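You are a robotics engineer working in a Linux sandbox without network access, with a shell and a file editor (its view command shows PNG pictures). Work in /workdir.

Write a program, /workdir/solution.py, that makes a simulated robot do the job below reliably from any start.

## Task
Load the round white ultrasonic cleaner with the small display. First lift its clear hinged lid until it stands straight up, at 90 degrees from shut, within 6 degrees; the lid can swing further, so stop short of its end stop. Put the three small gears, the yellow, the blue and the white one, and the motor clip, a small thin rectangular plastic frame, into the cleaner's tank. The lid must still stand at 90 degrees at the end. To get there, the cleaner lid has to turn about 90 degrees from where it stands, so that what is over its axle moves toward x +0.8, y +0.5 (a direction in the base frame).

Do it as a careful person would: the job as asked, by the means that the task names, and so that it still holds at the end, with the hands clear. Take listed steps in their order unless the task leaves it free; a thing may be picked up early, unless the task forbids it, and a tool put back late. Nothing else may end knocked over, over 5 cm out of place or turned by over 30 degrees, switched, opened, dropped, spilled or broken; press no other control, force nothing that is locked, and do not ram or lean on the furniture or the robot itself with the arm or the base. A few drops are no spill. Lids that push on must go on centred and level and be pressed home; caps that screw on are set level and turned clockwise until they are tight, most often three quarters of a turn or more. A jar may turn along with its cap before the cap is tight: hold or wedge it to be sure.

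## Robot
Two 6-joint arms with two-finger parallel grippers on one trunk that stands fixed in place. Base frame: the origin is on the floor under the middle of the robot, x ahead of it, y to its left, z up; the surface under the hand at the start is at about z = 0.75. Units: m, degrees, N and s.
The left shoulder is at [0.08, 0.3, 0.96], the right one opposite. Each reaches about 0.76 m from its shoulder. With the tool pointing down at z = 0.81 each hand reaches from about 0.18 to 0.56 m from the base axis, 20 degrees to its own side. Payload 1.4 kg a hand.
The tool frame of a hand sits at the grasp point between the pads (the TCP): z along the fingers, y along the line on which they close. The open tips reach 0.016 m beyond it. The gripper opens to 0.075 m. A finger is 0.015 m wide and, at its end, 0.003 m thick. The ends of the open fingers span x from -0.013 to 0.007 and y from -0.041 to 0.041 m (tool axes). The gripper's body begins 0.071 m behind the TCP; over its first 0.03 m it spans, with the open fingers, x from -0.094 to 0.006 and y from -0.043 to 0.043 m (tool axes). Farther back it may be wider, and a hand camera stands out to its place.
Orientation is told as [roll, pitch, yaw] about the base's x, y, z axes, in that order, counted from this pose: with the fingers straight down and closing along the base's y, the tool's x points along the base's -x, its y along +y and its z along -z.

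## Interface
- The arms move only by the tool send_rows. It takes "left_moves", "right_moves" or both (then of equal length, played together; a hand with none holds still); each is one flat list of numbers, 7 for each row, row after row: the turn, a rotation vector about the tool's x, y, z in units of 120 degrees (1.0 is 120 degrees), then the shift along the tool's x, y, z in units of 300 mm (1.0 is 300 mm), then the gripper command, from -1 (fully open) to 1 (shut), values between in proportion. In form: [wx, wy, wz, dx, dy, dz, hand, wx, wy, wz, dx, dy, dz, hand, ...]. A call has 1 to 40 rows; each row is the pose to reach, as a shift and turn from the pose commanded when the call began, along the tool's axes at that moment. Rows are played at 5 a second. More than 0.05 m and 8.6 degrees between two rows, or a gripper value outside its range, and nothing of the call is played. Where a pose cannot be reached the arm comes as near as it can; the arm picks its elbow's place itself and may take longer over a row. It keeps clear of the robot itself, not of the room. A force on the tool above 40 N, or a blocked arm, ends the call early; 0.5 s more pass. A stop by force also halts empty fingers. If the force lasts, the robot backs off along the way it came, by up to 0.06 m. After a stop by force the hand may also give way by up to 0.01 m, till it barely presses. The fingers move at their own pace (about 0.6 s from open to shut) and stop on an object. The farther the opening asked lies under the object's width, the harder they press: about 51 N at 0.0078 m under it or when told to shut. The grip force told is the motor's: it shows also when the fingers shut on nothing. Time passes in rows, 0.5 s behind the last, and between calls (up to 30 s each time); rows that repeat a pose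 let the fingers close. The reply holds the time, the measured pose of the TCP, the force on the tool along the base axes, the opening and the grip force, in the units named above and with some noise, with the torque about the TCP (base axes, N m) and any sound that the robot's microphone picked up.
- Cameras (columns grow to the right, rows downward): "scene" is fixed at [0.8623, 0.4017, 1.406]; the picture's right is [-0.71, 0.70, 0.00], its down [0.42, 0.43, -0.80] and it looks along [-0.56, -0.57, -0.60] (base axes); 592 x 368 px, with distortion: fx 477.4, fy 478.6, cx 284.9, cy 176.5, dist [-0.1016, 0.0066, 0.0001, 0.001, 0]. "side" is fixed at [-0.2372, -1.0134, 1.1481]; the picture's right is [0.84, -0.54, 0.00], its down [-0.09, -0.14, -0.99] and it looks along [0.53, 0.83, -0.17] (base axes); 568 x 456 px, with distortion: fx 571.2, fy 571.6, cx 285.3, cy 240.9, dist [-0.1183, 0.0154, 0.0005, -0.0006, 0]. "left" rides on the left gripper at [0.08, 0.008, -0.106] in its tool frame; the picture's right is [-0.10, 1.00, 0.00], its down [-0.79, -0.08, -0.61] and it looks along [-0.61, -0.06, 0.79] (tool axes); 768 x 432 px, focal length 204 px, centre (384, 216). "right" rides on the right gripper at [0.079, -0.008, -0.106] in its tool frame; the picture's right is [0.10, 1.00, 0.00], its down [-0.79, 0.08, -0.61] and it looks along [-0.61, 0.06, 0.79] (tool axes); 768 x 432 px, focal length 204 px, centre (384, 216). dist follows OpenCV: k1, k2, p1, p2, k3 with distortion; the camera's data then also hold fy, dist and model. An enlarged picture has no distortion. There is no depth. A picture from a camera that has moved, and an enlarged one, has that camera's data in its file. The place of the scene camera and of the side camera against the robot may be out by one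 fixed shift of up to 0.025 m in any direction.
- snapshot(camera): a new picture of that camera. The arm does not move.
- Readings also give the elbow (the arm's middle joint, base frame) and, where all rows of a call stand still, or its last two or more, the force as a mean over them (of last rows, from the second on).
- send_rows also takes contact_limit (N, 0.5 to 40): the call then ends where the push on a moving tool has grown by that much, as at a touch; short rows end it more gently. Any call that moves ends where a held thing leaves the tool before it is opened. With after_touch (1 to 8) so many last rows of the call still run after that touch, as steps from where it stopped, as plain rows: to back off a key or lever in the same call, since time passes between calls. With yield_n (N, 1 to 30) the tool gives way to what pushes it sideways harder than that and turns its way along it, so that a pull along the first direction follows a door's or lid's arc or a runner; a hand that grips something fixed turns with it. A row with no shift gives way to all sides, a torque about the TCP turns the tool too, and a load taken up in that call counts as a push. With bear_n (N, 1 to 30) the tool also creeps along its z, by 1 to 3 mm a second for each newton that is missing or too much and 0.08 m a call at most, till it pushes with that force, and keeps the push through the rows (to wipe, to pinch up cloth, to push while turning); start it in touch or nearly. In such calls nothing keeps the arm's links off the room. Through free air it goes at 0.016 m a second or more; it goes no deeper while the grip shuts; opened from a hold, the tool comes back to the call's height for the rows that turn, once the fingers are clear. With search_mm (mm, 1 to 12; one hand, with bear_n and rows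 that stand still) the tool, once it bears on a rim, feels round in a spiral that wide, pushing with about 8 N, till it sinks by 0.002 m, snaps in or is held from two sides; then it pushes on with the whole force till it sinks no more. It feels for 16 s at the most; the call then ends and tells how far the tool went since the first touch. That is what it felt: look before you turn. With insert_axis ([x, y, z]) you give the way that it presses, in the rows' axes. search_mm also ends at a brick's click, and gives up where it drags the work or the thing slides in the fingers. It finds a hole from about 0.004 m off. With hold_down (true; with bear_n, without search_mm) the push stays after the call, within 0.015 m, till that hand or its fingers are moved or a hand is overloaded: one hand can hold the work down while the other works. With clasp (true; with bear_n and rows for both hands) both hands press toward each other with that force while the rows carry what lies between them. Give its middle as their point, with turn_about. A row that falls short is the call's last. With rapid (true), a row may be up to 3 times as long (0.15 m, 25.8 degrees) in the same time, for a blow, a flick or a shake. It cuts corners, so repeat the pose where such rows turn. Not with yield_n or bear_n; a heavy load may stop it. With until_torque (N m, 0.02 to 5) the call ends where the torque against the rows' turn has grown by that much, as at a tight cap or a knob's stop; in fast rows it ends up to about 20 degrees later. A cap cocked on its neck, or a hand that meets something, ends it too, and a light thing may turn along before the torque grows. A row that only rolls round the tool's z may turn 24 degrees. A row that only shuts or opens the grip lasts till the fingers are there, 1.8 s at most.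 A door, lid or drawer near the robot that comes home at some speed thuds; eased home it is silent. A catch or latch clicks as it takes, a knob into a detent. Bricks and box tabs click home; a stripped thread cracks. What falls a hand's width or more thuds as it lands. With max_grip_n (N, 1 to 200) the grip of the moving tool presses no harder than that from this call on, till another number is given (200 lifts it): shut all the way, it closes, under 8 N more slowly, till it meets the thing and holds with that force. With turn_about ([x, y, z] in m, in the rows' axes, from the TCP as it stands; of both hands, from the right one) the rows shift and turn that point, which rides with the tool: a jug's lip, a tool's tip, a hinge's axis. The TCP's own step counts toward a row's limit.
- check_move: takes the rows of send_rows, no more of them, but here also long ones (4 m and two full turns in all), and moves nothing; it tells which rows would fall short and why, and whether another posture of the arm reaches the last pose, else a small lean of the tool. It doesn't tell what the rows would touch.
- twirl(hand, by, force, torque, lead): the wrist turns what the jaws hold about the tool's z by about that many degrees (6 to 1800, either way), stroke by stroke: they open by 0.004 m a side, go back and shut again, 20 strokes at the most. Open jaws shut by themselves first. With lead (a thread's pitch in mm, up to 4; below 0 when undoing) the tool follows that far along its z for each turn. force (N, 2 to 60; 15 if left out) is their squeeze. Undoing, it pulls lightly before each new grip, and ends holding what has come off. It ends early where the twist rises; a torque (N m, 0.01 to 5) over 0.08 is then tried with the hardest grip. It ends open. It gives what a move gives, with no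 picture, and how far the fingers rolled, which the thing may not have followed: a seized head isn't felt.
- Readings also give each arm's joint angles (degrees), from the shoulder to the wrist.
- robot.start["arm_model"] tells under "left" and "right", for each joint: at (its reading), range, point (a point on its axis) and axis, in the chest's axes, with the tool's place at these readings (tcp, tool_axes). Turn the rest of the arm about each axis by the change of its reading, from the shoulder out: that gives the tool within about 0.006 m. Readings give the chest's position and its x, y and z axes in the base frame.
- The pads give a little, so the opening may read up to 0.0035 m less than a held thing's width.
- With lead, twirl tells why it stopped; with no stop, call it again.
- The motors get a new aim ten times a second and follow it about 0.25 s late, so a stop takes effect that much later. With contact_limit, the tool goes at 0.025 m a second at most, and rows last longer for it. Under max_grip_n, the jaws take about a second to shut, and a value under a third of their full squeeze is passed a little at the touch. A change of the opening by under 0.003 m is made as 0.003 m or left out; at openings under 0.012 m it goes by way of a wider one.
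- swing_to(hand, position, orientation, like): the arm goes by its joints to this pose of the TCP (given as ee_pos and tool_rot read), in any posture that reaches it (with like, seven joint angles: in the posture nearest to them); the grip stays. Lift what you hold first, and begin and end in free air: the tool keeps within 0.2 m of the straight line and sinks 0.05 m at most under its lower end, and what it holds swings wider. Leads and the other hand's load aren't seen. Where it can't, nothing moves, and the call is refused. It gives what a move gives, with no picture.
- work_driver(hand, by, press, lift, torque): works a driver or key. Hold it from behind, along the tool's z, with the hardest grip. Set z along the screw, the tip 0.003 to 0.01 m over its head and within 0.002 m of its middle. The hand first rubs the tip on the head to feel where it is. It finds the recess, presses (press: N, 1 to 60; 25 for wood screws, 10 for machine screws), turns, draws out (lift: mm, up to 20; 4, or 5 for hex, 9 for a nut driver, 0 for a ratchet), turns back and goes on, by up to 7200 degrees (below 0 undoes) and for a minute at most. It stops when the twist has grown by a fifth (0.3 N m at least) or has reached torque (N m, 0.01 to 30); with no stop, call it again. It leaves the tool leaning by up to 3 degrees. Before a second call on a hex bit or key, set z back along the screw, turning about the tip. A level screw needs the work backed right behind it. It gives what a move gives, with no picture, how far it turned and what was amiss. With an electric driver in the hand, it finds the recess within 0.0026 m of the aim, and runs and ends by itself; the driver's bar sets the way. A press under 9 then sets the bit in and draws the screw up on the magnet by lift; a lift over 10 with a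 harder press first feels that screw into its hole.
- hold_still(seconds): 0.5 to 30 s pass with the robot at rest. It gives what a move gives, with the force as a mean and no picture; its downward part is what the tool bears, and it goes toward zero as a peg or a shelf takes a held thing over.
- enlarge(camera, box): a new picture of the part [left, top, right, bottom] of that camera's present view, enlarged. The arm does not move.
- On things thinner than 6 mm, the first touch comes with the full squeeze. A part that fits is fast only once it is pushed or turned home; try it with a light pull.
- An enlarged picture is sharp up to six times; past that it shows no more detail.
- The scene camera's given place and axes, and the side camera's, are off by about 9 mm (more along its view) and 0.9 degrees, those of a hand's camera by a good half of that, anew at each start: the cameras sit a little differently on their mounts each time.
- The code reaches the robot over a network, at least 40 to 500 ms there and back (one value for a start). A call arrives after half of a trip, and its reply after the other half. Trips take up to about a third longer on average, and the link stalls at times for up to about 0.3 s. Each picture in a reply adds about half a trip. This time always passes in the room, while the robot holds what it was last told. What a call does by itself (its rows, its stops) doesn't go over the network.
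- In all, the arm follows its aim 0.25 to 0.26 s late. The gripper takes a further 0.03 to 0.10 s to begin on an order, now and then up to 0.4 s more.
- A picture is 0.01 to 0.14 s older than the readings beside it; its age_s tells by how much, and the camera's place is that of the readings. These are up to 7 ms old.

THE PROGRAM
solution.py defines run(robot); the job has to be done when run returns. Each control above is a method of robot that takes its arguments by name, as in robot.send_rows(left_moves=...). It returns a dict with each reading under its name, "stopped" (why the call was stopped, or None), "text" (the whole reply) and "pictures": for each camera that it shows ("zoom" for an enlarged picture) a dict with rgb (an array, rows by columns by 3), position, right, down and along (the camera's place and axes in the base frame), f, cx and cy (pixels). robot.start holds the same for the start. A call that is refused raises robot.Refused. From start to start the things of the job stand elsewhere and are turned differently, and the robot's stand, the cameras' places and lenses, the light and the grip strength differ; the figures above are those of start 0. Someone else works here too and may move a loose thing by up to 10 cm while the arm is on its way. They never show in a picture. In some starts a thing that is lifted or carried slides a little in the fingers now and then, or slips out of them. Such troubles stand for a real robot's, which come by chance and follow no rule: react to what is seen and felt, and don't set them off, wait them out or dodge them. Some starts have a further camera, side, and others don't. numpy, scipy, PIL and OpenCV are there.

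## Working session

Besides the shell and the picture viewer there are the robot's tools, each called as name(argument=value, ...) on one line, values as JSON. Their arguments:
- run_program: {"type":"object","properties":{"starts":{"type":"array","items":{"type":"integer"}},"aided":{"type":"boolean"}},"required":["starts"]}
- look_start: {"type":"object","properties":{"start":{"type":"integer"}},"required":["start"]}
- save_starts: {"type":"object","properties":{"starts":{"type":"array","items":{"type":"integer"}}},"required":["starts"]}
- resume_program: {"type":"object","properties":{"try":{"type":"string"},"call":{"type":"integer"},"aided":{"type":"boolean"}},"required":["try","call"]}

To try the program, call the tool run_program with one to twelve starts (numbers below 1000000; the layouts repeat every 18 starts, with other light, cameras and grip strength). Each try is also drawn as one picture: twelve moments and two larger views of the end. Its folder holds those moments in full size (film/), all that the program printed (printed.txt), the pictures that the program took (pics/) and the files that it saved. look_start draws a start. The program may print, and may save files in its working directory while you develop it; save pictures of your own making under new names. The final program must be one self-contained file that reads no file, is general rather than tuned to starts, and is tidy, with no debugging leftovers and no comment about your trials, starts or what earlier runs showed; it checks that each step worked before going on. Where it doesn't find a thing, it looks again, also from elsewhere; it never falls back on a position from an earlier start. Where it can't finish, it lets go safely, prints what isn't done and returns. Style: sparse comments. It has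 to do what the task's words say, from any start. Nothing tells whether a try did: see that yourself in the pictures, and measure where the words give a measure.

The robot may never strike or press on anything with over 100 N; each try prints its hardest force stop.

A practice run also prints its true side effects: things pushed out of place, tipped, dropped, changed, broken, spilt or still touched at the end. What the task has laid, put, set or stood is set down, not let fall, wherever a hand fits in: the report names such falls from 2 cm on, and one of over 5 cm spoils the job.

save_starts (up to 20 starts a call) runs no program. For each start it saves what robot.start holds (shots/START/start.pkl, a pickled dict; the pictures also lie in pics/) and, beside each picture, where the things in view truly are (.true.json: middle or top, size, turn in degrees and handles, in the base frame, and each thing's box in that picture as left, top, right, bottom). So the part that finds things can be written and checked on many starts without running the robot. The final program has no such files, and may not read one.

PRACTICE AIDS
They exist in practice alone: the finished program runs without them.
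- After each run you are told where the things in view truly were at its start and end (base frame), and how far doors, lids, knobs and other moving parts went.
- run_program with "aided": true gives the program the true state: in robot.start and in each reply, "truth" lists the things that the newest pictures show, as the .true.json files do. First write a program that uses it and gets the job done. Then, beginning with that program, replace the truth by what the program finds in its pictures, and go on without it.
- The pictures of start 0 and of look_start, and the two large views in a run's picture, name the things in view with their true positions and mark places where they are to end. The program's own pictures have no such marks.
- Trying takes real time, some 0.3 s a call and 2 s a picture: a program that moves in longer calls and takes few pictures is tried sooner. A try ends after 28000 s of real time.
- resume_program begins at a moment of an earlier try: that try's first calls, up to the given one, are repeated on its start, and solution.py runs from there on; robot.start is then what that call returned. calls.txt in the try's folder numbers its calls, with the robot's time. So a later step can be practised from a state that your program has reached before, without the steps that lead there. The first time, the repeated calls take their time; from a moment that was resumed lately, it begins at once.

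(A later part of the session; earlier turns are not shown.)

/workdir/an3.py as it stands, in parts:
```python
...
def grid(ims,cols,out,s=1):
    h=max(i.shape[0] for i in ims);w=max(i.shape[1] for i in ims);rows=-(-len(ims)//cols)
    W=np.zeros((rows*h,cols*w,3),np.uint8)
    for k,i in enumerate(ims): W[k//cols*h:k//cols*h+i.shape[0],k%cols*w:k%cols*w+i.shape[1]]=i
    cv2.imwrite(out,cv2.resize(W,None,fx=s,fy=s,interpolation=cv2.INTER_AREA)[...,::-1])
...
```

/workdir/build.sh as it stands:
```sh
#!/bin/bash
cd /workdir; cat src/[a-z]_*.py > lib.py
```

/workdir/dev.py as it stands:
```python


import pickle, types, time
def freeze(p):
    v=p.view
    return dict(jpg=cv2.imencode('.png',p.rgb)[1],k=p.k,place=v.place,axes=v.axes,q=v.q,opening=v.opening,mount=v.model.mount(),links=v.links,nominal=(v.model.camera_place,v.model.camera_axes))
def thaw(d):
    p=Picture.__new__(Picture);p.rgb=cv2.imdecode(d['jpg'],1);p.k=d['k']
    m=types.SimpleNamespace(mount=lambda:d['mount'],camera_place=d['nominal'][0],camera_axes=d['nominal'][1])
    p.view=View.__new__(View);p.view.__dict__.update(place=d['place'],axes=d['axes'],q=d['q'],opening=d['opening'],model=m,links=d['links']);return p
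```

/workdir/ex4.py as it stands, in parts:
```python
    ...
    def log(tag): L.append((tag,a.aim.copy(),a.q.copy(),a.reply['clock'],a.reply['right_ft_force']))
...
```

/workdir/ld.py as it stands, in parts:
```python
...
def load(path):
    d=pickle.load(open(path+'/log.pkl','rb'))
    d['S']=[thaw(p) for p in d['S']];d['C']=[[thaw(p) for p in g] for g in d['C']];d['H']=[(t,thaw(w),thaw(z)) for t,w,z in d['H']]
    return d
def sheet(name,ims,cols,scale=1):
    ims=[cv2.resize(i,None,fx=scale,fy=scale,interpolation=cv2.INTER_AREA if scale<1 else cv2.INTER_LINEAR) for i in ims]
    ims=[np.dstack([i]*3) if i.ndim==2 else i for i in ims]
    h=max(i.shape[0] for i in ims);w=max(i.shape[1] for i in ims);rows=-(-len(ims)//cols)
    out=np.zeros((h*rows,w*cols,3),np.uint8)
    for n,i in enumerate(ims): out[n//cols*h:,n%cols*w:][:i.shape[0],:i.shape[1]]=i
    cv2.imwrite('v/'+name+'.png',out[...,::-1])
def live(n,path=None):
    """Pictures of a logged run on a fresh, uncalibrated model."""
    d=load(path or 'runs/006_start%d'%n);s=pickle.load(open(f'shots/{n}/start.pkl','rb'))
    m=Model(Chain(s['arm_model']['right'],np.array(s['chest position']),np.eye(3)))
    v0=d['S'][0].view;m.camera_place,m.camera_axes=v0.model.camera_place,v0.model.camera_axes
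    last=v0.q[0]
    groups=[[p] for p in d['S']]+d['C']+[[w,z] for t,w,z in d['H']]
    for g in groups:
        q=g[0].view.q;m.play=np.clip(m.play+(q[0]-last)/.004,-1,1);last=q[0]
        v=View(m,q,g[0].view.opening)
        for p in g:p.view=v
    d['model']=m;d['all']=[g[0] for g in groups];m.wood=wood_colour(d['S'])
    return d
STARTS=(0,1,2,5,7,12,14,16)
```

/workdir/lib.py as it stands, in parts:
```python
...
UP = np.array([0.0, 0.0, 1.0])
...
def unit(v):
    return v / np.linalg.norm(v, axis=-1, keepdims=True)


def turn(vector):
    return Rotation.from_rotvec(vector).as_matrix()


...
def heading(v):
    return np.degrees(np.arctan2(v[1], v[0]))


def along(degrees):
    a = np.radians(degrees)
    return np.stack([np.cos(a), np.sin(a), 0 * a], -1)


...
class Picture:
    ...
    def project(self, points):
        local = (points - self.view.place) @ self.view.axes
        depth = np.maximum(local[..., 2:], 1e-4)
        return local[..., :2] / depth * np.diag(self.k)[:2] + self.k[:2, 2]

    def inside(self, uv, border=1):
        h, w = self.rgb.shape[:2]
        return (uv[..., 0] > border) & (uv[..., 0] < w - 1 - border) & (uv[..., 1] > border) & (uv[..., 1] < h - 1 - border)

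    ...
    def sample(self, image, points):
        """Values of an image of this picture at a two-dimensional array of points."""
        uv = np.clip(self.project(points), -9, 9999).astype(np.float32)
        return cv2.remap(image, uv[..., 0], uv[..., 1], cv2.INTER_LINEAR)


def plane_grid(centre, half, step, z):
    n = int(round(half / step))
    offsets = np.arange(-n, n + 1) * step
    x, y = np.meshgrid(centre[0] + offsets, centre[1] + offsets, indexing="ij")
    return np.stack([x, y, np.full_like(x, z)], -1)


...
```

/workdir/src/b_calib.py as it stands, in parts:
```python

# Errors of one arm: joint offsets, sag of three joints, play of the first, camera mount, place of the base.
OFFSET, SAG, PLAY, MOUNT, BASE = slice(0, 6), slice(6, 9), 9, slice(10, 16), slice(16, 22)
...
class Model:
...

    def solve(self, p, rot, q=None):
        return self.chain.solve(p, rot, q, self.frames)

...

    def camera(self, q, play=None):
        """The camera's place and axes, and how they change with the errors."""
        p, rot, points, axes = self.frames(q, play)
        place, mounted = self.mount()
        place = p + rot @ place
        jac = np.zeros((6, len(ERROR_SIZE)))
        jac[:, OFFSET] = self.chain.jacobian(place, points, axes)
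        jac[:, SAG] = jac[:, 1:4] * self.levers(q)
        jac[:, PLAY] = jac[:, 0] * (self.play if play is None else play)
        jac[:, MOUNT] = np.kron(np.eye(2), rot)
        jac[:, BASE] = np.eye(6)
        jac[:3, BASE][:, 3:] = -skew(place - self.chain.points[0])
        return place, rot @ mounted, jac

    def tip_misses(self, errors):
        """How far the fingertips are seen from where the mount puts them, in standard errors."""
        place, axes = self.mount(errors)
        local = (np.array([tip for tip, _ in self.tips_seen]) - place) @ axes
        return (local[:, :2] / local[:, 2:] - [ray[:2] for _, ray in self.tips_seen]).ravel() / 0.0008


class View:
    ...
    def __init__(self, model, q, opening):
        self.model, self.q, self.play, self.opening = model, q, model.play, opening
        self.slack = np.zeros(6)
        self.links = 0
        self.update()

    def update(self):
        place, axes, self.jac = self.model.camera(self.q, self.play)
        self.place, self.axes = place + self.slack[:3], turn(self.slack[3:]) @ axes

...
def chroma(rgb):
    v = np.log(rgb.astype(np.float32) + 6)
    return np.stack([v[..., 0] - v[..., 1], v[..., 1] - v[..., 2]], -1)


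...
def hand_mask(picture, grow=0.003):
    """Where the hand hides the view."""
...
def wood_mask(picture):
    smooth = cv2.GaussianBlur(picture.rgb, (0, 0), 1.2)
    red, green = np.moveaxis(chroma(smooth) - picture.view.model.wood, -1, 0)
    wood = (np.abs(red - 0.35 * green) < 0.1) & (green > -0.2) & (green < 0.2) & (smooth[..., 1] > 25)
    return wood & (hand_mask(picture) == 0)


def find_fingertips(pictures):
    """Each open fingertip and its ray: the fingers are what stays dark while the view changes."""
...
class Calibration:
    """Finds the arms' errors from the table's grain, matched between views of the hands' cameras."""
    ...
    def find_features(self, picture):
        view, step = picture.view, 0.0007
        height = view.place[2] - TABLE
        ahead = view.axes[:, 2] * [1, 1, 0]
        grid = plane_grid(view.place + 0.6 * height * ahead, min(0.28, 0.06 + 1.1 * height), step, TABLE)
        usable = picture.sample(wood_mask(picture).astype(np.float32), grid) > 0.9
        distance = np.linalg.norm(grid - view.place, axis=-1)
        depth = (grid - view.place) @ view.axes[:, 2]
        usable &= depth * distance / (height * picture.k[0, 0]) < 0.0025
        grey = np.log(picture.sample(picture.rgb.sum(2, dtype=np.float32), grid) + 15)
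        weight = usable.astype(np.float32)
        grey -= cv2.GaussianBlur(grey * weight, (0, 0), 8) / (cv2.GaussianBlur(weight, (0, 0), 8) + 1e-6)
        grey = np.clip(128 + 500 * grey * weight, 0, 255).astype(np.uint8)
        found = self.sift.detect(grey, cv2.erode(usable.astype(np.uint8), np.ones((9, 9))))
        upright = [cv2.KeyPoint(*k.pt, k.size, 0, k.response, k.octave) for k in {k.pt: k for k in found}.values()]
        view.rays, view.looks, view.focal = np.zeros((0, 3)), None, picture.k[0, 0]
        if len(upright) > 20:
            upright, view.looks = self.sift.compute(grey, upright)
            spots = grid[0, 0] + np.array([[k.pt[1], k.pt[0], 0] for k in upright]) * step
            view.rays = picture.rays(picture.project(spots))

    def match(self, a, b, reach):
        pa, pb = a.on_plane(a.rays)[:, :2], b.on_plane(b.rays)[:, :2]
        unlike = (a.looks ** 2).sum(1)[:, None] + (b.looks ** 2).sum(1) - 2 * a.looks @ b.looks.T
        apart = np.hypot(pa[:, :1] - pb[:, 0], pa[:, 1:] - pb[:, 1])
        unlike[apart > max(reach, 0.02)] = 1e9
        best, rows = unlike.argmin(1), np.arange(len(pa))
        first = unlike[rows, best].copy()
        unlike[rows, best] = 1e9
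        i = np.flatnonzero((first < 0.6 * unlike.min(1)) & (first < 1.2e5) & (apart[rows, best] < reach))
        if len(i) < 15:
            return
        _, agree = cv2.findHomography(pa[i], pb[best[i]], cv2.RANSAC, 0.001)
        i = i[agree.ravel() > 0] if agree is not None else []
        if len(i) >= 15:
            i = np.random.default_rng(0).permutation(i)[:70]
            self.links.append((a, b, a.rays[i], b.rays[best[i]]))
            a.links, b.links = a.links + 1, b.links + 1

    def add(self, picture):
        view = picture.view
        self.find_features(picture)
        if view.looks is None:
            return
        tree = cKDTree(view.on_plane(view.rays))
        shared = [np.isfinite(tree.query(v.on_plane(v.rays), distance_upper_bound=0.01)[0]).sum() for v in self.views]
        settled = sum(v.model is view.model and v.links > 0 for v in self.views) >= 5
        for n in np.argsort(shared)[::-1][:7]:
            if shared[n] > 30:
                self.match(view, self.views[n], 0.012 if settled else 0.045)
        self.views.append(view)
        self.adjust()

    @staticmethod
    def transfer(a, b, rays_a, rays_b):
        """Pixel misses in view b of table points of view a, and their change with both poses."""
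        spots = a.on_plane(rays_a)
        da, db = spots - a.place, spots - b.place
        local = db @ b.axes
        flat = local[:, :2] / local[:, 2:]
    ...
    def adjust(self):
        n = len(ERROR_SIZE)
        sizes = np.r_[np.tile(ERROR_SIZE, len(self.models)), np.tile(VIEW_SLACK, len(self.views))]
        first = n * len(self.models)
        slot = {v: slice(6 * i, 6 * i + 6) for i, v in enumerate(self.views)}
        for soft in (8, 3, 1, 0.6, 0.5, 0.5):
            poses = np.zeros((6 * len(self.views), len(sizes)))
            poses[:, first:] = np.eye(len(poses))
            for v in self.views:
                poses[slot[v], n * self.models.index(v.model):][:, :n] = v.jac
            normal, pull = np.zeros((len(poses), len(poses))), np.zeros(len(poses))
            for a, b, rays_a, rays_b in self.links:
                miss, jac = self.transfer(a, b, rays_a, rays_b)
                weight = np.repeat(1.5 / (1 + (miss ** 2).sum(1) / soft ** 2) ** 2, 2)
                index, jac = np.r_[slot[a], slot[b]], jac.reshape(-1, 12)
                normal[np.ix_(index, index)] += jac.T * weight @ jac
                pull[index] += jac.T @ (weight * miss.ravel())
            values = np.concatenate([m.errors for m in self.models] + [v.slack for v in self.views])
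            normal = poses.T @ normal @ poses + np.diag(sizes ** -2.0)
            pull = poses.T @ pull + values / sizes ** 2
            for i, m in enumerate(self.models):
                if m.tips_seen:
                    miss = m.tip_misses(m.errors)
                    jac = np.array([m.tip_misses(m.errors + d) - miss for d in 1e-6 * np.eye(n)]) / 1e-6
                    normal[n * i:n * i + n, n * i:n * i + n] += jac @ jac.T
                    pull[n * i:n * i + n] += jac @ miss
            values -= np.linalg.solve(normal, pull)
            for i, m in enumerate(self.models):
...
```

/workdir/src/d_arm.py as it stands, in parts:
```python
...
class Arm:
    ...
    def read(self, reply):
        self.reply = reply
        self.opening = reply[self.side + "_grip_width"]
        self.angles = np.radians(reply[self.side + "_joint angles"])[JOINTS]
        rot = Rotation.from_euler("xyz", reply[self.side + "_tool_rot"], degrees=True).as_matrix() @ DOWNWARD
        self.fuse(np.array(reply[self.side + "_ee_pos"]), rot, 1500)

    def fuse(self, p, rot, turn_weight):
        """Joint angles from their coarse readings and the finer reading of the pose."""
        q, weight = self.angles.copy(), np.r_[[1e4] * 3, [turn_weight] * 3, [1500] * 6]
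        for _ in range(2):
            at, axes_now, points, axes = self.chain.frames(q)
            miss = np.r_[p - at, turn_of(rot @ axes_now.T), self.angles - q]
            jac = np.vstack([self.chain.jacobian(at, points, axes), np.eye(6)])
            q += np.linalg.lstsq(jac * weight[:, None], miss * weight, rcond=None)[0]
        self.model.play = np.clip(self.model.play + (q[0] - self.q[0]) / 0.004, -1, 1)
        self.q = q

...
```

```bash
cd /workdir; python - <<'E'
s=open('src/b_calib.py').read()
a=s.index('# Errors of one arm');b=s.index('    def solve(self, p, rot, q=None):')
s=s[:a]+'''# Errors of one arm: its joints' offsets, sag and play, the camera's mount and the place of its base.
OFFSET, SAG, PLAY, MOUNT, BASE = slice(0, 6), slice(6, 10), 10, slice(11, 17), slice(17, 23)
ERROR_MEAN = np.r_[[0] * 6, -0.02, -0.012, -0.07, -0.07, -0.002, [0] * 12]
ERROR_SIZE = np.r_[[0.04] * 6, 0.006, 0.008, 0.015, 0.04, 0.0005, [0.005] * 3, [0.01] * 3, [0.006] * 3, [0.01] * 3]
VIEW_SLACK = np.array([0.0005] * 3 + [0.0018] * 3)


class Model:
    """Where one hand and its camera truly are, given the joint readings."""

    def __init__(self, chain):
        self.chain = chain
        self.errors = ERROR_MEAN.copy()
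        self.last_way = np.zeros(6)
        self.tips_seen = []

    def loads(self, q, last_way=None):
        """The levers of the hand's weight about the joints that sag, and the side of its play that each joint is on."""
        p, rot, points, axes = self.chain.frames(q)
        levers = np.cross(axes, (p + rot @ [-0.03, 0, -0.09])[..., None, :] - points)[..., 2]
        return levers[..., 1:5], np.clip((self.last_way if last_way is None else last_way) + levers / 0.004, -1, 1)

    def frames(self, q, last_way=None):
        e = self.errors
        levers, sides = self.loads(q, last_way)
        bent = q + e[OFFSET] + e[PLAY] * sides
        bent[..., 1:5] += e[SAG] * levers
        p, rot, points, axes = self.chain.frames(bent)
        lean, foot = turn(e[BASE][3:]), self.chain.points[0]
        shift = foot + e[BASE][:3] - lean @ foot
        return p @ lean.T + shift, lean @ rot, points @ lean.T + shift, axes @ lean.T

'''+s[b:]
s=s.replace('''    def camera(self, q, play=None):''','''    def camera(self, q, last_way=None):''').replace('self.frames(q, play)','self.frames(q, last_way)')
s=s.replace('''        jac[:, SAG] = jac[:, 1:4] * self.levers(q)
        jac[:, PLAY] = jac[:, 0] * (self.play if play is None else play)
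''','''        levers, sides = self.loads(q, last_way)
        jac[:, SAG] = jac[:, 1:5] * levers
        jac[:, PLAY] = jac[:, OFFSET] @ sides
''')
s=s.replace('self.model, self.q, self.play, self.opening = model, q, model.play, opening','self.model, self.q, self.last_way, self.opening = model, q, model.last_way, opening').replace('self.model.camera(self.q, self.play)','self.model.camera(self.q, self.last_way)')
s=s.replace('''        first = n * len(self.models)
''','''        means = np.r_[np.tile(ERROR_MEAN, len(self.models)), np.zeros(6 * len(self.views))]
        first = n * len(self.models)
''').replace('poses.T @ pull + values / sizes ** 2','poses.T @ pull + (values - means) / sizes ** 2')
s=s.replace('''        usable &= depth * distance / (height * picture.k[0, 0]) < 0.0025
''','''        usable &= (depth * distance / (height * picture.k[0, 0]) < 0.0025) & (distance < 2.3 * height)
''')
open('src/b_calib.py','w').write(s)
s=open('src/d_arm.py').read()
s=s.replace('self.model.play = np.clip(self.model.play + (q[0] - self.q[0]) / 0.004, -1, 1)','self.model.last_way = np.clip(self.model.last_way + (q - self.q) / 0.002, -1, 1)')
open('src/d_arm.py','w').write(s)
s=open('ld.py').read()
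s=s.replace("last=v0.q[0]","last=v0.q").replace("m.play=np.clip(m.play+(q[0]-last)/.004,-1,1);last=q[0]","m.last_way=np.clip(m.last_way+(q-last)/.002,-1,1);last=q")
open('ld.py','w').write(s)
E
./build.sh
cat > t7.py <<'E'
from ld import *
np.set_printoptions(precision=1,suppress=True,linewidth=220)
for n in STARTS:
    d=live(n);m=d['model'];m.tips_seen=find_fingertips(d['S']);cal=Calibration([m]);pred=[];cal.adjust()
    for p in d['all']:
        p.view.update();a,A=p.view.place.copy(),p.view.axes.copy();cal.add(p)
        tip=p.view.place+p.view.axes@[0,0,.2]
        pred.append(np.linalg.norm(a+A@[0,0,.2]-tip)*1000)
    e=m.errors
    print(n,'links',[p.view.links for p in d['all']]);print('  err',np.degrees(e[:11]),e[MOUNT][:3]*1000,'tipmiss mm',m.tip_misses(e)*.0008*143)
    print('  pred',np.array(pred));print('  slack deg',np.array([np.degrees(np.linalg.norm(p.view.slack[3:]))*10 for p in d['all']])/10)
    r=np.array([np.median(np.linalg.norm(cal.transfer(*l)[0],axis=1)) for l in cal.links]);print('  link res',np.percentile(r,[50,90,100]),(r>1).sum(),len(r))
    for v in cal.views: v.looks=v.rays=None
    pickle.dump(d,open('/tmp/cal%d.pkl'%n,'wb'))
E
time python t7.py
```

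```text
0 links [9, 7, 9, 11, 15, 6, 5, 10, 12, 11, 10, 4, 9, 8, 7, 7]
  err [ 0.   0.5 -0.6 -0.2  1.9 -0.1 -1.2 -0.5 -3.4 -3.2 -0.1] [ 3.8  5.9 -2.6] tipmiss mm [ 0.1  0.1 -0.1  0. ]
  pred [ 0.  11.6  2.1  1.   1.6  0.4  0.2  0.4  0.8  1.3  0.7  0.5  0.4  2.2  1.5  0.8]
  slack deg [0.  0.1 0.1 0.1 0.2 0.1 0.1 0.1 0.1 0.1 0.1 0.1 0.  0.2 0.2 0.3]
  link res [0.4 0.6 1.2] 1 70
1 links [9, 7, 8, 11, 13, 8, 0, 0, 13, 8, 12, 6, 6, 9, 7, 7]
  err [ 0.  -0.  -1.8 -1.2 -2.3  0.9 -1.1 -0.5 -3.2 -2.4 -0.1] [2.8 1.4 1.9] tipmiss mm [ 0.1  0.  -0.1  0. ]
  pred [ 0.  17.7  2.6  0.6  0.7  0.2  0.   0.   0.9  1.   0.8  0.9  1.3  0.4  1.8  1.2]
  slack deg [0.1 0.1 0.1 0.1 0.2 0.2 0.  0.  0.1 0.1 0.1 0.1 0.  0.1 0.1 0.2]
  link res [0.2 0.3 0.5] 0 62
2 links [10, 7, 7, 12, 14, 9, 5, 10, 12, 9, 10, 3, 9, 8, 8, 7]
  err [ 0.  -0.2  0.3 -0.8 -0.  -1.5 -1.1 -0.6 -3.5 -3.  -0.1] [ 5.1 -0.1 -8.6] tipmiss mm [ 0.1  0.1 -0.1  0. ]
  pred [0.  8.1 1.5 1.9 1.3 0.4 0.4 0.5 0.5 1.4 0.5 0.2 0.5 0.8 0.8 0.2]
  slack deg [0.  0.1 0.1 0.1 0.2 0.  0.  0.1 0.1 0.1 0.  0.1 0.1 0.1 0.1 0.1]
  link res [0.4 0.6 0.7] 0 70
5 links [9, 7, 8, 11, 12, 8, 5, 11, 13, 9, 10, 3, 9, 9, 7, 7]
  err [ 0.  -0.3 -0.3  1.3  1.7  1.5 -1.2 -0.6 -3.7 -2.9 -0.1] [-7.9 -0.7  6.8] tipmiss mm [ 0.1  0.  -0.1  0. ]
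  pred [0.  8.1 1.1 0.9 1.9 0.4 0.5 0.4 0.6 1.3 0.3 0.1 0.8 1.3 0.5 0.9]
  slack deg [0.1 0.1 0.1 0.1 0.2 0.  0.  0.1 0.1 0.1 0.  0.  0.1 0.2 0.1 0.1]
  link res [0.3 0.4 0.4] 0 69
7 links [7, 6, 8, 10, 14, 11, 7, 8, 13, 10, 11, 4, 9, 8, 7, 7]
  err [-0.   0.4 -0.3  2.   1.5 -3.3 -1.2 -0.4 -3.9 -3.1 -0.1] [ 1.3 -2.1 -5.2] tipmiss mm [ 0.1  0.  -0.1  0. ]
  pred [ 0.  12.   1.5  1.7  1.3  0.9  0.4  1.4  0.8  1.3  0.8  0.8  1.8  0.4  0.6  1.7]
  slack deg [0.  0.1 0.1 0.1 0.2 0.1 0.1 0.1 0.1 0.1 0.1 0.1 0.3 0.1 0.1 0.3]
  link res [0.4 0.6 0.6] 0 70
12 links [9, 7, 8, 10, 14, 7, 6, 11, 13, 9, 11, 10, 9, 9, 6, 7]
  err [-0.   0.3 -1.5 -1.8 -0.6  1.7 -1.3 -0.1 -2.2 -1.9 -0.1] [2.7 2.3 2.1] tipmiss mm [ 0.2  0.1 -0.1  0. ]
  pred [ 0.  22.2  1.9  1.7  1.4  0.6  0.4  1.1  0.6  1.8  0.8  0.4  3.6  0.5  2.6  1.1]
  slack deg [0.1 0.1 0.2 0.2 0.3 0.1 0.1 0.2 0.1 0.1 0.1 0.2 0.2 0.1 0.2 0.2]
  link res [0.3 0.4 0.7] 0 73
14 links [8, 8, 7, 12, 13, 9, 8, 0, 13, 7, 9, 7, 10, 8, 7, 6]
  err [ 0.   0.4 -2.7  5.8 -1.1 -1.8 -1.3 -0.3 -3.6 -1.8 -0.1] [2.2 6.9 6. ] tipmiss mm [ 0.1  0.1 -0.1 -0. ]
  pred [ 0.  17.4  6.3  1.7  1.4  3.   0.8  0.   1.2  2.7  1.2  2.3  1.2  1.5  0.5  1.9]
  slack deg [0.  0.  0.2 0.1 0.2 0.1 0.2 0.  0.2 0.2 0.1 0.2 0.2 0.2 0.1 0.1]
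  link res [0.3 0.5 0.7] 0 66
16 links [8, 7, 8, 10, 13, 8, 1, 8, 13, 9, 11, 9, 9, 7, 6, 7]
  err [-0.   0.6 -0.5  3.8  0.8  0.9 -0.8  0.1 -3.1 -3.1 -0.1] [-2.7 -0.6 -1.3] tipmiss mm [ 0.1  0.1 -0.1  0. ]
  pred [ 0.  13.9  3.2  0.6  0.9  1.1  0.   3.9  2.   2.7  0.3  4.1  2.2  1.6  2.1  1. ]
  slack deg [0.  0.  0.1 0.1 0.3 0.1 0.  0.7 0.1 0.2 0.1 0.3 0.2 0.2 0.2 0.1]
  link res [ 0.4  0.6 31. ] 1 67
real	1m50.080s
user	2m52.234s
sys	0m2.220s
```

```bash
cd /workdir; python - <<'E'
s=open('src/b_calib.py').read()
s=s.replace('''        self.views.append(view)
        self.adjust()
''','''        self.views.append(view)
        self.adjust()
        sound = [link for link in self.links if np.median(np.abs(self.transfer(*link)[0])) < 1]
        if len(sound) < len(self.links):
            self.links = sound
            self.adjust()
        for v in self.views:
            v.links = sum(v in link[:2] for link in self.links)
''').replace('''            a.links, b.links = a.links + 1, b.links + 1
''','')
open('src/b_calib.py','w').write(s)
E
./build.sh; python t7.py | tail -5
cat > t11.py <<'E'
from ld import *
def grey(p): return np.log(cv2.GaussianBlur(p.rgb[...,0].astype(np.float32),(0,0),.7)+10)
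ims=[]
for n in STARTS:
    d=pickle.load(open('/tmp/cal%d.pkl'%n,'rb'));grid=plane_grid((.5,0),.4,.003,0);votes=np.zeros(grid.shape[:2],np.float32)
    for p in d['S']:
        g=grey(p);free=1-hand_mask(p).astype(np.float32)
        a,b,c=[p.sample(g,grid+[0,0,z]) for z in(.818,.826,.834)]
        ridge=np.clip(np.minimum(a,c)-b,-.1,.4)*(p.sample(free,grid+[0,0,.818])>.99)*(p.sample(free,grid+[0,0,.834])>.99)
        to=np.arctan2(*(p.view.place-grid)[...,1::-1].transpose(2,0,1));i,j=np.indices(to.shape)
        v=sum(cv2.remap(ridge.astype(np.float32),(j+22*np.sin(to+t)).astype(np.float32),(i+22*np.cos(to+t)).astype(np.float32),1) for t in np.radians(np.arange(-60,61,5)))/25
        votes+=np.maximum(v,0)**2
    k=np.unravel_index(votes.argmax(),votes.shape);far=np.linalg.norm(grid-grid[k],axis=-1)>.04
    print(n,grid[k][:2].round(3),d['truth']['cleaner lid',0]['centre'],votes.max(),votes[far].max())
    ims.append(np.clip(np.sqrt(votes)*400,0,255).astype(np.uint8))
sheet('a',ims,4)
E
time python t11.py
```

```text
16 links [8, 7, 8, 10, 13, 8, 0, 8, 13, 9, 11, 8, 9, 7, 6, 7]
  err [ 0.   0.6 -0.5  3.8  0.8  0.9 -0.8  0.1 -3.  -3.  -0.1] [-2.6 -0.6 -1.3] tipmiss mm [ 0.1  0.1 -0.1  0. ]
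  pred [ 0.  13.9  3.2  0.6  0.9  1.1  0.   3.9  2.   2.7  0.3  4.1  2.2  1.6  2.1  1. ]
  slack deg [0.  0.  0.1 0.1 0.3 0.1 0.  0.6 0.1 0.2 0.1 0.3 0.2 0.2 0.1 0.1]
  link res [0.4 0.5 0.9] 0 66
0 [0.506 0.021] [0.499, 0.027, 0.845] 0.3852425 0.040613692
1 [0.458 0.09 ] [0.448, 0.08, 0.842] 0.3374932 0.048486
2 [0.485 0.051] [0.482, 0.053, 0.842] 0.39948076 0.040146943
5 [0.494 0.078] [0.493, 0.081, 0.842] 0.29784754 0.030903907
7 [0.485 0.075] [0.488, 0.081, 0.842] 0.28127697 0.029745929
12 [0.503 0.009] [0.49, 0.003, 0.842] 0.49795064 0.04856211
14 [ 0.497 -0.129] [0.512, -0.133, 0.842] 0.12177269 0.07628043
16 [0.467 0.03 ] [0.476, 0.029, 0.842] 0.3401332 0.028036354
real	0m5.010s
user	0m5.007s
sys	0m0.188s
```

```bash
cd /workdir; cat > t12.py <<'E'
from ld import *
rng=np.random.default_rng(0)
def shade(p):
    g=np.log(cv2.GaussianBlur(p.rgb[...,0].astype(np.float32),(0,0),.8)+10);g[hand_mask(p)>0]=np.nan;g[[0,-1]]=g[:,[0,-1]]=np.nan;return g
def search(score,x,spread,rounds=14,count=120):
    x=np.array(x,float);spread=np.array(spread,float)
    for r in range(rounds):
        X=x+spread*rng.normal(size=(count,len(x)));X[0]=x;s=score(X);best=X[np.argsort(-s)[:count//10]]
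        spread=.55*spread+.45*best.std(0);x=best.mean(0)
    return x,score(x[None])[0]
ang=np.arange(0,360,5);U=along(ang)
def score(X,pics,ds=(.0007,.002)):
    R=turn(np.c_[X[:,3:5],0*X[:,0]]);tot=0
    def W(P):return X[:,None,:3]+P@R.swapaxes(1,2)
    for p in pics:
        to=unit((p.view.place-X[0,:3])*[1,1,0]);dist=np.linalg.norm((p.view.place-X[0,:3])[:2]);vis=U[U@to*dist>.066+.015]
        S=lambda P:p.sample(p.sh,W(P))
        for d in ds:
            if len(vis):
              for z,sg in((-.008,1),(-.016,-1)):
                tot=tot+np.nansum(np.tanh((S(vis*.066+[0,0,z+sg*d])-S(vis*.066+[0,0,z-sg*d]))/.5),1)
            tot=tot+.5*np.nansum(np.abs(np.tanh((S(U*(.053+d*.7))-S(U*(.053-d*.7)))/.5)),1)
    return tot
init={0:(.506,.021),1:(.458,.09),2:(.485,.051),5:(.494,.078),7:(.485,.075),12:(.503,.009),14:(.497,-.129),16:(.467,.03)}
ims=[];out={}
for n in STARTS:
    d=pickle.load(open('/tmp/cal%d.pkl'%n,'rb'));pics=[g[1] for g in d['C']]+[d['S'][i] for i in(3,5,8)]
    for p in pics:p.sh=shade(p)
    x,s=search(lambda X:score(X,pics,(.002,.004)),[*init[n],.838,0,0],[.003,.003,.003,.03,.03])
    x,s=search(lambda X:score(X,pics),x,[.001,.001,.001,.01,.01]);print(n,x.round(4),s);out[n]=x
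    l=d['truth']['cleaner lid',0];yaw=heading(np.array(l['handles'][0])-l['pivot']);R=turn([*x[3:],0])@turn([0,0,np.radians(yaw)])
    for p,z in((pics[0],.005),(pics[1],.005),(pics[0],-.052)):
        g=plane_grid((0,0),.11,.0005,z)@R.T+x[:3];ims.append(p.sample(p.rgb,g))
sheet('a',ims[:12],3,1);sheet('b',ims[12:],3,1);pickle.dump(out,open('/tmp/cl.pkl','wb'))
E
time python t12.py
```

```text
0 [ 0.5059  0.0219  0.8402  0.0162 -0.0723] 352.39258
1 [ 0.4572  0.09    0.8386  0.0014 -0.0238] 437.3988
2 [ 0.4846  0.0526  0.8382 -0.0046 -0.0227] 468.73755
5 [ 0.4934  0.0781  0.8382 -0.0051 -0.0234] 399.94818
7 [ 0.4836  0.0762  0.8384 -0.0038 -0.0214] 392.9595
12 [ 0.5024  0.0084  0.8388 -0.0061 -0.0239] 401.68875
14 [ 0.4975 -0.1282  0.8385 -0.003   0.006 ] 240.92868
16 [ 0.4668  0.0289  0.8386 -0.005  -0.0181] 356.7624
real	0m6.777s
user	0m6.809s
sys	0m0.196s
```

View /workdir/v/b.png

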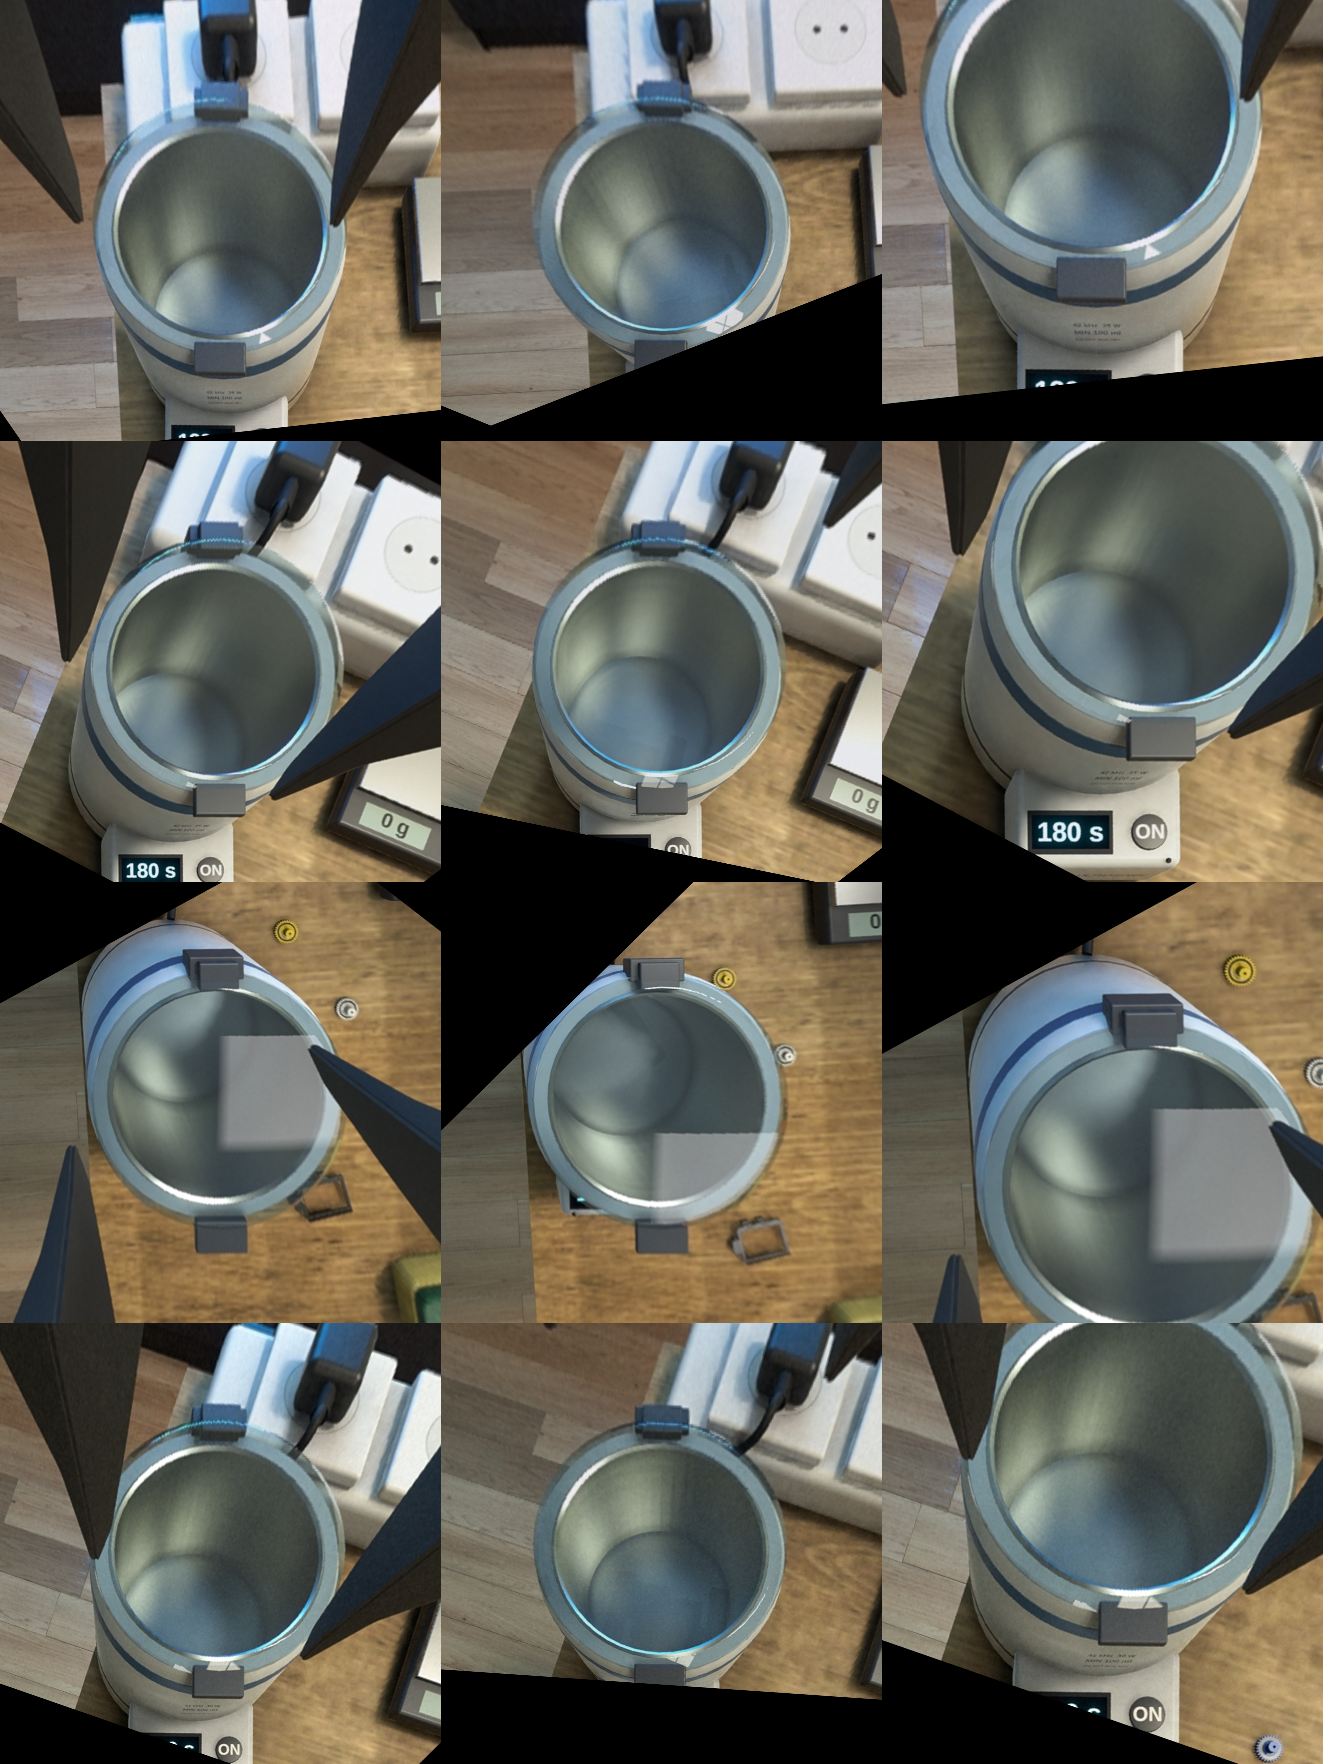

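```bash
cd /workdir; cat > t13.py <<'E'
exec(open('t12.py').read().split("ang=np")[0])
np.set_printoptions(precision=4,suppress=True,linewidth=200)
U=along(np.arange(0,360,5));X0=pickle.load(open('/tmp/cl.pkl','rb'));D={}
for n in STARTS[1:]:
    d=pickle.load(open('/tmp/cal%d.pkl'%n,'rb'));pics=[g[1] for g in d['C']]+[d['S'][i] for i in(3,5,8)]+[w for t,w,z in d['H']]
    for p in pics:p.sh=shade(p)
    l=d['truth']['cleaner lid',0];D[n]=(pics,np.r_[X0[n][:2],np.radians(heading(np.array(l['handles'][0])-l['pivot']))])
def con(p,a,b):return np.tanh((p.sample(p.sh,a)-p.sample(p.sh,b))/.5)
def ring(P,c,kind,pics):  # P: r,z
    tot=0
    for p in pics:
        to=(p.view.place-c)[:2];vis=U if kind==0 else U[U[:,:2]@to>.081]
        if not len(vis):continue
        pts=c+vis*P[:,None,:1]+P[:,None,1:]*UP
        for d in(.0005,.0012):
            tot=tot+(np.nansum(np.abs(con(p,pts+vis*d,pts-vis*d)),1) if kind==0 else kind*np.nansum(con(p,pts+UP*d,pts-UP*d),1))
    return tot
dims={1:[.066,.83],-1:[.066,.822],0:[.053,.838]}
for it in range(3):
    for k in dims: dims[k]=search(lambda P:sum(ring(P,np.r_[x[:2],0],k,pics) for pics,x in D.values()),dims[k],[.0007,.001],7,60)[0]
    for pics,x in D.values():
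        x[:2]=search(lambda P:np.array([sum(ring(np.array([dims[k]]),np.r_[c,0],k,pics)[0] for k in dims) for c in P]),x[:2],[.0005,.0005],4,20)[0]
    print(dims)
def rect(P,x,pics):  # x0,x1,y0,y1,z,yaw
    t=np.linspace(.1,.9,8)[None];x0,x1,y0,y1,z=[P[:,i,None] for i in range(5)];o=0*t
    xs=x0+t*(x1-x0);ys=y0+t*(y1-y0)
    pts=np.stack([np.c_[xs,xs,x0+o,x1+o],np.c_[y0+o,y1+o,ys,ys],np.tile(z,(1,32))],-1);nr=np.repeat([[0,-1,0],[0,1,0],[-1,0,0],[1,0,0]],8,0)
    R=turn(P[:,5:6]*UP);W=lambda q:q@R.swapaxes(1,2)+np.r_[x[:2],0]
    return sum(np.nansum(con(p,W(pts+d*nr),W(pts-d*nr)),1) for p in pics for d in(.0005,.0012))
for n,(pics,x) in D.items():
    for name,r in(('tab',[.061,.0765,-.0127,.0127,.843]),('hinge',[-.068,-.055,-.012,.012,.845]),('disp',[.074,.094,-.034,.006,.786])):
        P,s=search(lambda P:rect(P,x,pics),np.r_[r,x[2]],[.002]*5+[.01]);print(n,name,P[:5],round(P[5]-x[2],3),round(s))
E
time python t13.py
```

```text
{1: array([0.0658, 0.8296]), -1: array([0.0661, 0.8225]), 0: array([0.0531, 0.8382])}
{1: array([0.0658, 0.8296]), -1: array([0.0661, 0.8226]), 0: array([0.0531, 0.8382])}
{1: array([0.0658, 0.8296]), -1: array([0.0661, 0.8226]), 0: array([0.0531, 0.8382])}
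1 tab [ 0.0589  0.0763 -0.0127  0.0139  0.84  ] -0.002 161
1 hinge [-0.0734 -0.0553 -0.0137  0.0132  0.8406] 0.012 103
1 disp [ 0.0746  0.0935 -0.0354  0.0068  0.7856] -0.001 269
2 tab [ 0.06    0.0759 -0.0146  0.0134  0.8401] 0.001 179
2 hinge [-0.0709 -0.0544 -0.0125  0.011   0.8416] 0.0 193
2 disp [ 0.0747  0.0957 -0.0369  0.0051  0.786 ] 0.004 340
5 tab [ 0.0586  0.0759 -0.0145  0.0137  0.8401] 0.007 188
5 hinge [-0.0711 -0.0528 -0.0105  0.0109  0.8419] -0.003 102
5 disp [ 0.0744  0.0952 -0.0364  0.0051  0.786 ] -0.011 442
7 tab [ 0.0584  0.0759 -0.0139  0.0132  0.8392] -0.013 123
7 hinge [-0.0731 -0.056  -0.0137  0.014   0.8402] -0.004 140
7 disp [ 0.0748  0.0951 -0.0362  0.0052  0.7857] -0.006 183
12 tab [ 0.0593  0.0765 -0.0124  0.0145  0.8407] -0.006 167
12 hinge [-0.0724 -0.054  -0.0152  0.0126  0.8414] 0.002 142
12 disp [ 0.0747  0.0932 -0.0357  0.0064  0.7858] -0.001 308
14 tab [ 0.0592  0.0774 -0.0122  0.014   0.8412] -0.001 200
14 hinge [-0.0753 -0.0585 -0.0127  0.0109  0.8457] 0.006 133
14 disp [ 0.0858  0.0954 -0.0345 -0.001   0.7879] -0.017 28
16 tab [ 0.0594  0.0769 -0.0142  0.0124  0.8412] 0.002 128
16 hinge [-0.0716 -0.0539 -0.013   0.0142  0.8414] 0.008 142
16 disp [ 0.0747  0.0957 -0.0372  0.005   0.7863] -0.003 225
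real	0m9.423s
user	0m9.357s
sys	0m0.260s
```

```bash
cd /workdir; cat > t14.py <<'E'
from ld import *
np.set_printoptions(precision=2,suppress=True,linewidth=220)
out={};ims=[]
for n in STARTS:
    d=pickle.load(open('/tmp/cal%d.pkl'%n,'rb'));m=d['model']
    for t,w,z in d['H']:
        g=plane_grid(t['centre'],.045,.0005,.7525);non=(z.sample((~wood_mask(z)).astype(np.float32),g)>.5)&z.inside(z.project(g))
        if t['name']!='spur gear':
            lab,k=ndimage.label(ndimage.binary_fill_holes(non));i=np.bincount(lab.ravel())[1:].argmax()+1;out[n,'clip']=(g[lab==i].mean(0),t['yaw']);continue
        r=t['size'][0]/2;k=np.hypot(*np.mgrid[-24:25,-24:25])*.0005;K=(k<r)/(k<r).sum()-((k>r+.001)&(k<.012))/((k>r+.001)&(k<.012)).sum()
        s=cv2.filter2D(non.astype(np.float32),-1,K);c=g[np.unravel_index(s.argmax(),s.shape)]
        grey=np.log(z.rgb.sum(2,dtype=np.float32)+20);U=along(np.arange(360.))
        C=plane_grid(c,.0016,.0002,.7525).reshape(-1,3);best=(0,)
        for rr in np.arange(r-.0016,r+.0001,.0002):
            F=np.abs(np.fft.rfft(z.sample(grey,C[:,None]+rr*U),axis=1))[:,18:45]/180;i,j=np.unravel_index(F.argmax(),F.shape)
            if F[i,j]>best[0]:best=(F[i,j],j+18,rr,C[i])
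        c=best[3];out[n,t['size'][0]]=c;col=[]
        for p in d['S']+[z]:
            P=plane_grid(c,.013,.0005,.7525);rad=np.linalg.norm(P-c,axis=-1)
            if not p.inside(p.project(P)).all() or p.sample(hand_mask(p),P).any():continue
            v=p.sample(p.rgb,P).astype(float);a,b=v[rad<r*.85].mean(0),np.median(v[rad>r+.002],0);col.append(np.r_[chroma(a)-m.wood,np.log(a[1]/b[1])])
        col=np.array(col);print(n,t['size'][0],'amp %.2f N %d r %.4f'%best[:3],'col',col.min(0),np.median(col,0),col.max(0))
        ims.append(z.sample(z.rgb,plane_grid(c,.013,.00013,.7525)))
sheet('a',ims,6);pickle.dump(out,open('/tmp/parts.pkl','wb'))
E
time python t14.py | sort -k2,2
```

```text
0 0.015 amp 0.57 N 27 r 0.0075 col [-0.37 -0.75 -0.3 ] [-0.28 -0.57  0.09] [-0.26 -0.55  0.21]
1 0.015 amp 0.48 N 26 r 0.0073 col [-0.56 -0.87 -0.54] [-0.42 -0.76 -0.39] [-0.31 -0.63 -0.09]
12 0.015 amp 0.50 N 26 r 0.0073 col [-0.35 -0.73 -0.47] [-0.33 -0.69 -0.28] [-0.3  -0.62 -0.13]
14 0.015 amp 0.35 N 26 r 0.0075 col [-0.55 -0.91 -0.57] [-0.47 -0.91 -0.52] [-0.42 -0.84 -0.3 ]
16 0.015 amp 0.43 N 26 r 0.0073 col [-0.45 -0.8  -0.42] [-0.4  -0.77 -0.4 ] [-0.39 -0.71 -0.28]
2 0.015 amp 0.22 N 18 r 0.0071 col [-0.16 -0.31 -0.12] [-0.07 -0.12  0.03] [-0.03 -0.04  0.19]
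5 0.015 amp 0.42 N 27 r 0.0073 col [-0.5 -0.9 -0.4] [-0.33 -0.67 -0.21] [-0.29 -0.63 -0.09]
7 0.015 amp 0.44 N 26 r 0.0073 col [-0.42 -0.78 -0.45] [-0.38 -0.74 -0.37] [-0.35 -0.69 -0.23]
0 0.016 amp 0.51 N 29 r 0.0080 col [-0.22 -0.39  0.28] [-0.21 -0.38  0.32] [-0.2  -0.36  0.35]
1 0.016 amp 0.59 N 29 r 0.0080 col [-0.23 -0.38  0.34] [-0.23 -0.38  0.38] [-0.22 -0.37  0.51]
12 0.016 amp 0.43 N 29 r 0.0080 col [-0.23 -0.43 -0.  ] [-0.22 -0.42  0.12] [-0.22 -0.42  0.13]
14 0.016 amp 0.40 N 29 r 0.0080 col [-0.29 -0.46  0.04] [-0.22 -0.37  0.18] [-0.21 -0.36  0.25]
16 0.016 amp 0.49 N 29 r 0.0080 col [-0.22 -0.38  0.09] [-0.21 -0.38  0.15] [-0.21 -0.38  0.21]
2 0.016 amp 0.54 N 29 r 0.0080 col [-0.21 -0.36  0.11] [-0.21 -0.35  0.23] [-0.19 -0.34  0.31]
5 0.016 amp 0.52 N 29 r 0.0080 col [-0.22 -0.41  0.28] [-0.22 -0.4   0.33] [-0.21 -0.38  0.44]
7 0.016 amp 0.38 N 29 r 0.0080 col [-0.21 -0.41  0.18] [-0.21 -0.41  0.21] [-0.21 -0.4   0.22]
0 0.018 amp 0.50 N 31 r 0.0084 col [-0.13 -0.1   0.1 ] [-0.11  0.05  0.13] [-0.08  0.29  0.26]
1 0.018 amp 0.57 N 31 r 0.0084 col [-0.12 -0.07  0.06] [-0.1   0.12  0.18] [-0.07  0.23  0.23]
12 0.018 amp 0.57 N 31 r 0.0084 col [-0.17 -0.1  -0.05] [-0.11  0.27  0.01] [-0.09  0.32  0.27]
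14 0.018 amp 0.45 N 31 r 0.0084 col [-0.09  0.32  0.06] [-0.08  0.39  0.15] [-0.08  0.57  0.18]
16 0.018 amp 0.57 N 31 r 0.0084 col [-0.14 -0.07  0.2 ] [-0.11  0.19  0.22] [-0.1   0.31  0.39]
2 0.018 amp 0.57 N 31 r 0.0084 col [-0.09  0.24  0.11] [-0.09  0.31  0.16] [-0.07  0.35  0.18]
5 0.018 amp 0.53 N 31 r 0.0084 col [-0.15 -0.06  0.1 ] [-0.12  0.08  0.15] [-0.11  0.19  0.26]
7 0.018 amp 0.47 N 31 r 0.0084 col [-0.16 -0.1   0.08] [-0.15 -0.01  0.19] [-0.13  0.18  0.24]
real	0m3.555s
user	0m3.362s
sys	0m0.539s
```

View /workdir/v/a.png

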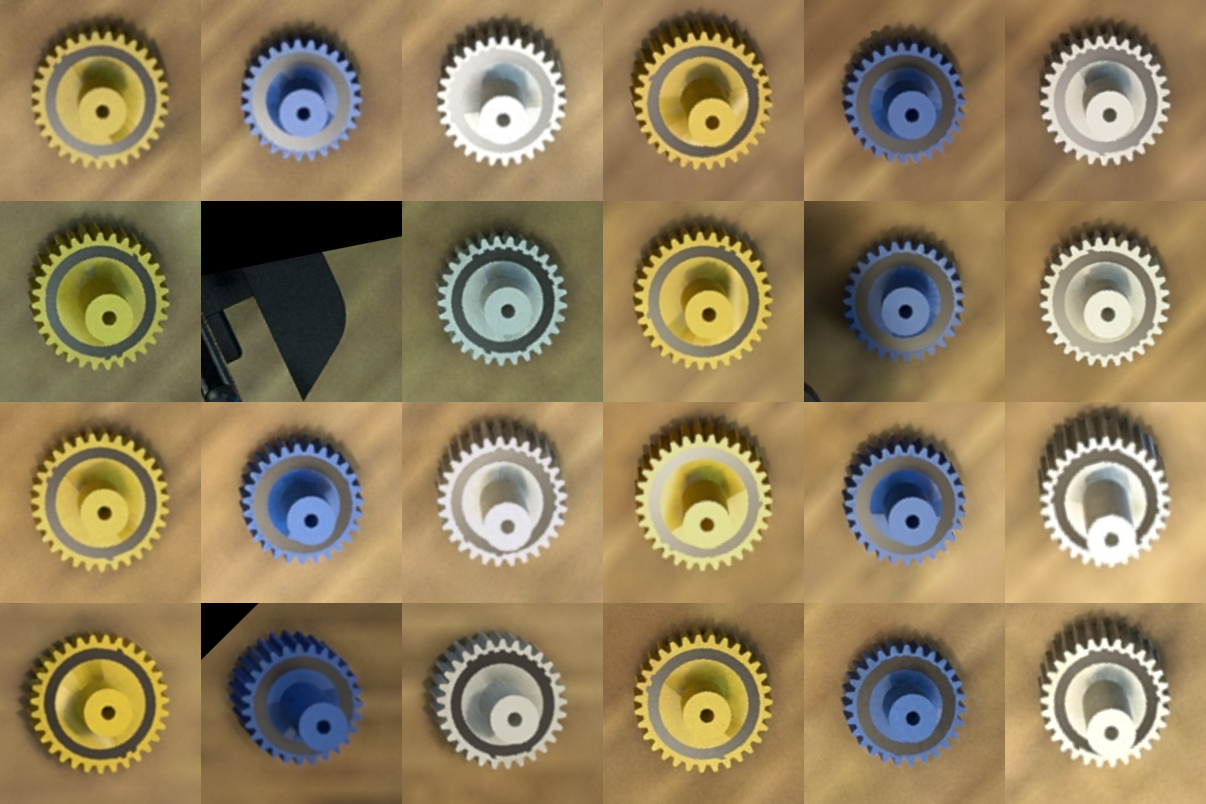

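```bash
cd /workdir; cat > t15.py <<'E'
from ld import *
P=pickle.load(open('/tmp/parts.pkl','rb'));ims=[]
for n in STARTS:
    d=pickle.load(open('/tmp/cal%d.pkl'%n,'rb'));c,yaw=P[n,'clip'];z=d['H'][3][2]
    g=plane_grid((0,0),.03,.00015,0)@turn([0,0,np.radians(yaw)]).T+[c[0],c[1],.7545]
    o=(255*(z.sample(z.rgb,g)/255.)**.7).astype(np.uint8);v=unit((z.view.place-c))@turn([0,0,np.radians(yaw)])
    for k in range(0,401,67):o[k,:8]=o[:8,k]=255
    cv2.arrowedLine(o,(40,40),(int(40+40*v[1]),int(40+40*v[0])),(255,0,0),2);ims.append(o)
sheet('a',ims,4)
E
python t15.py
```

```text
(no output)
```

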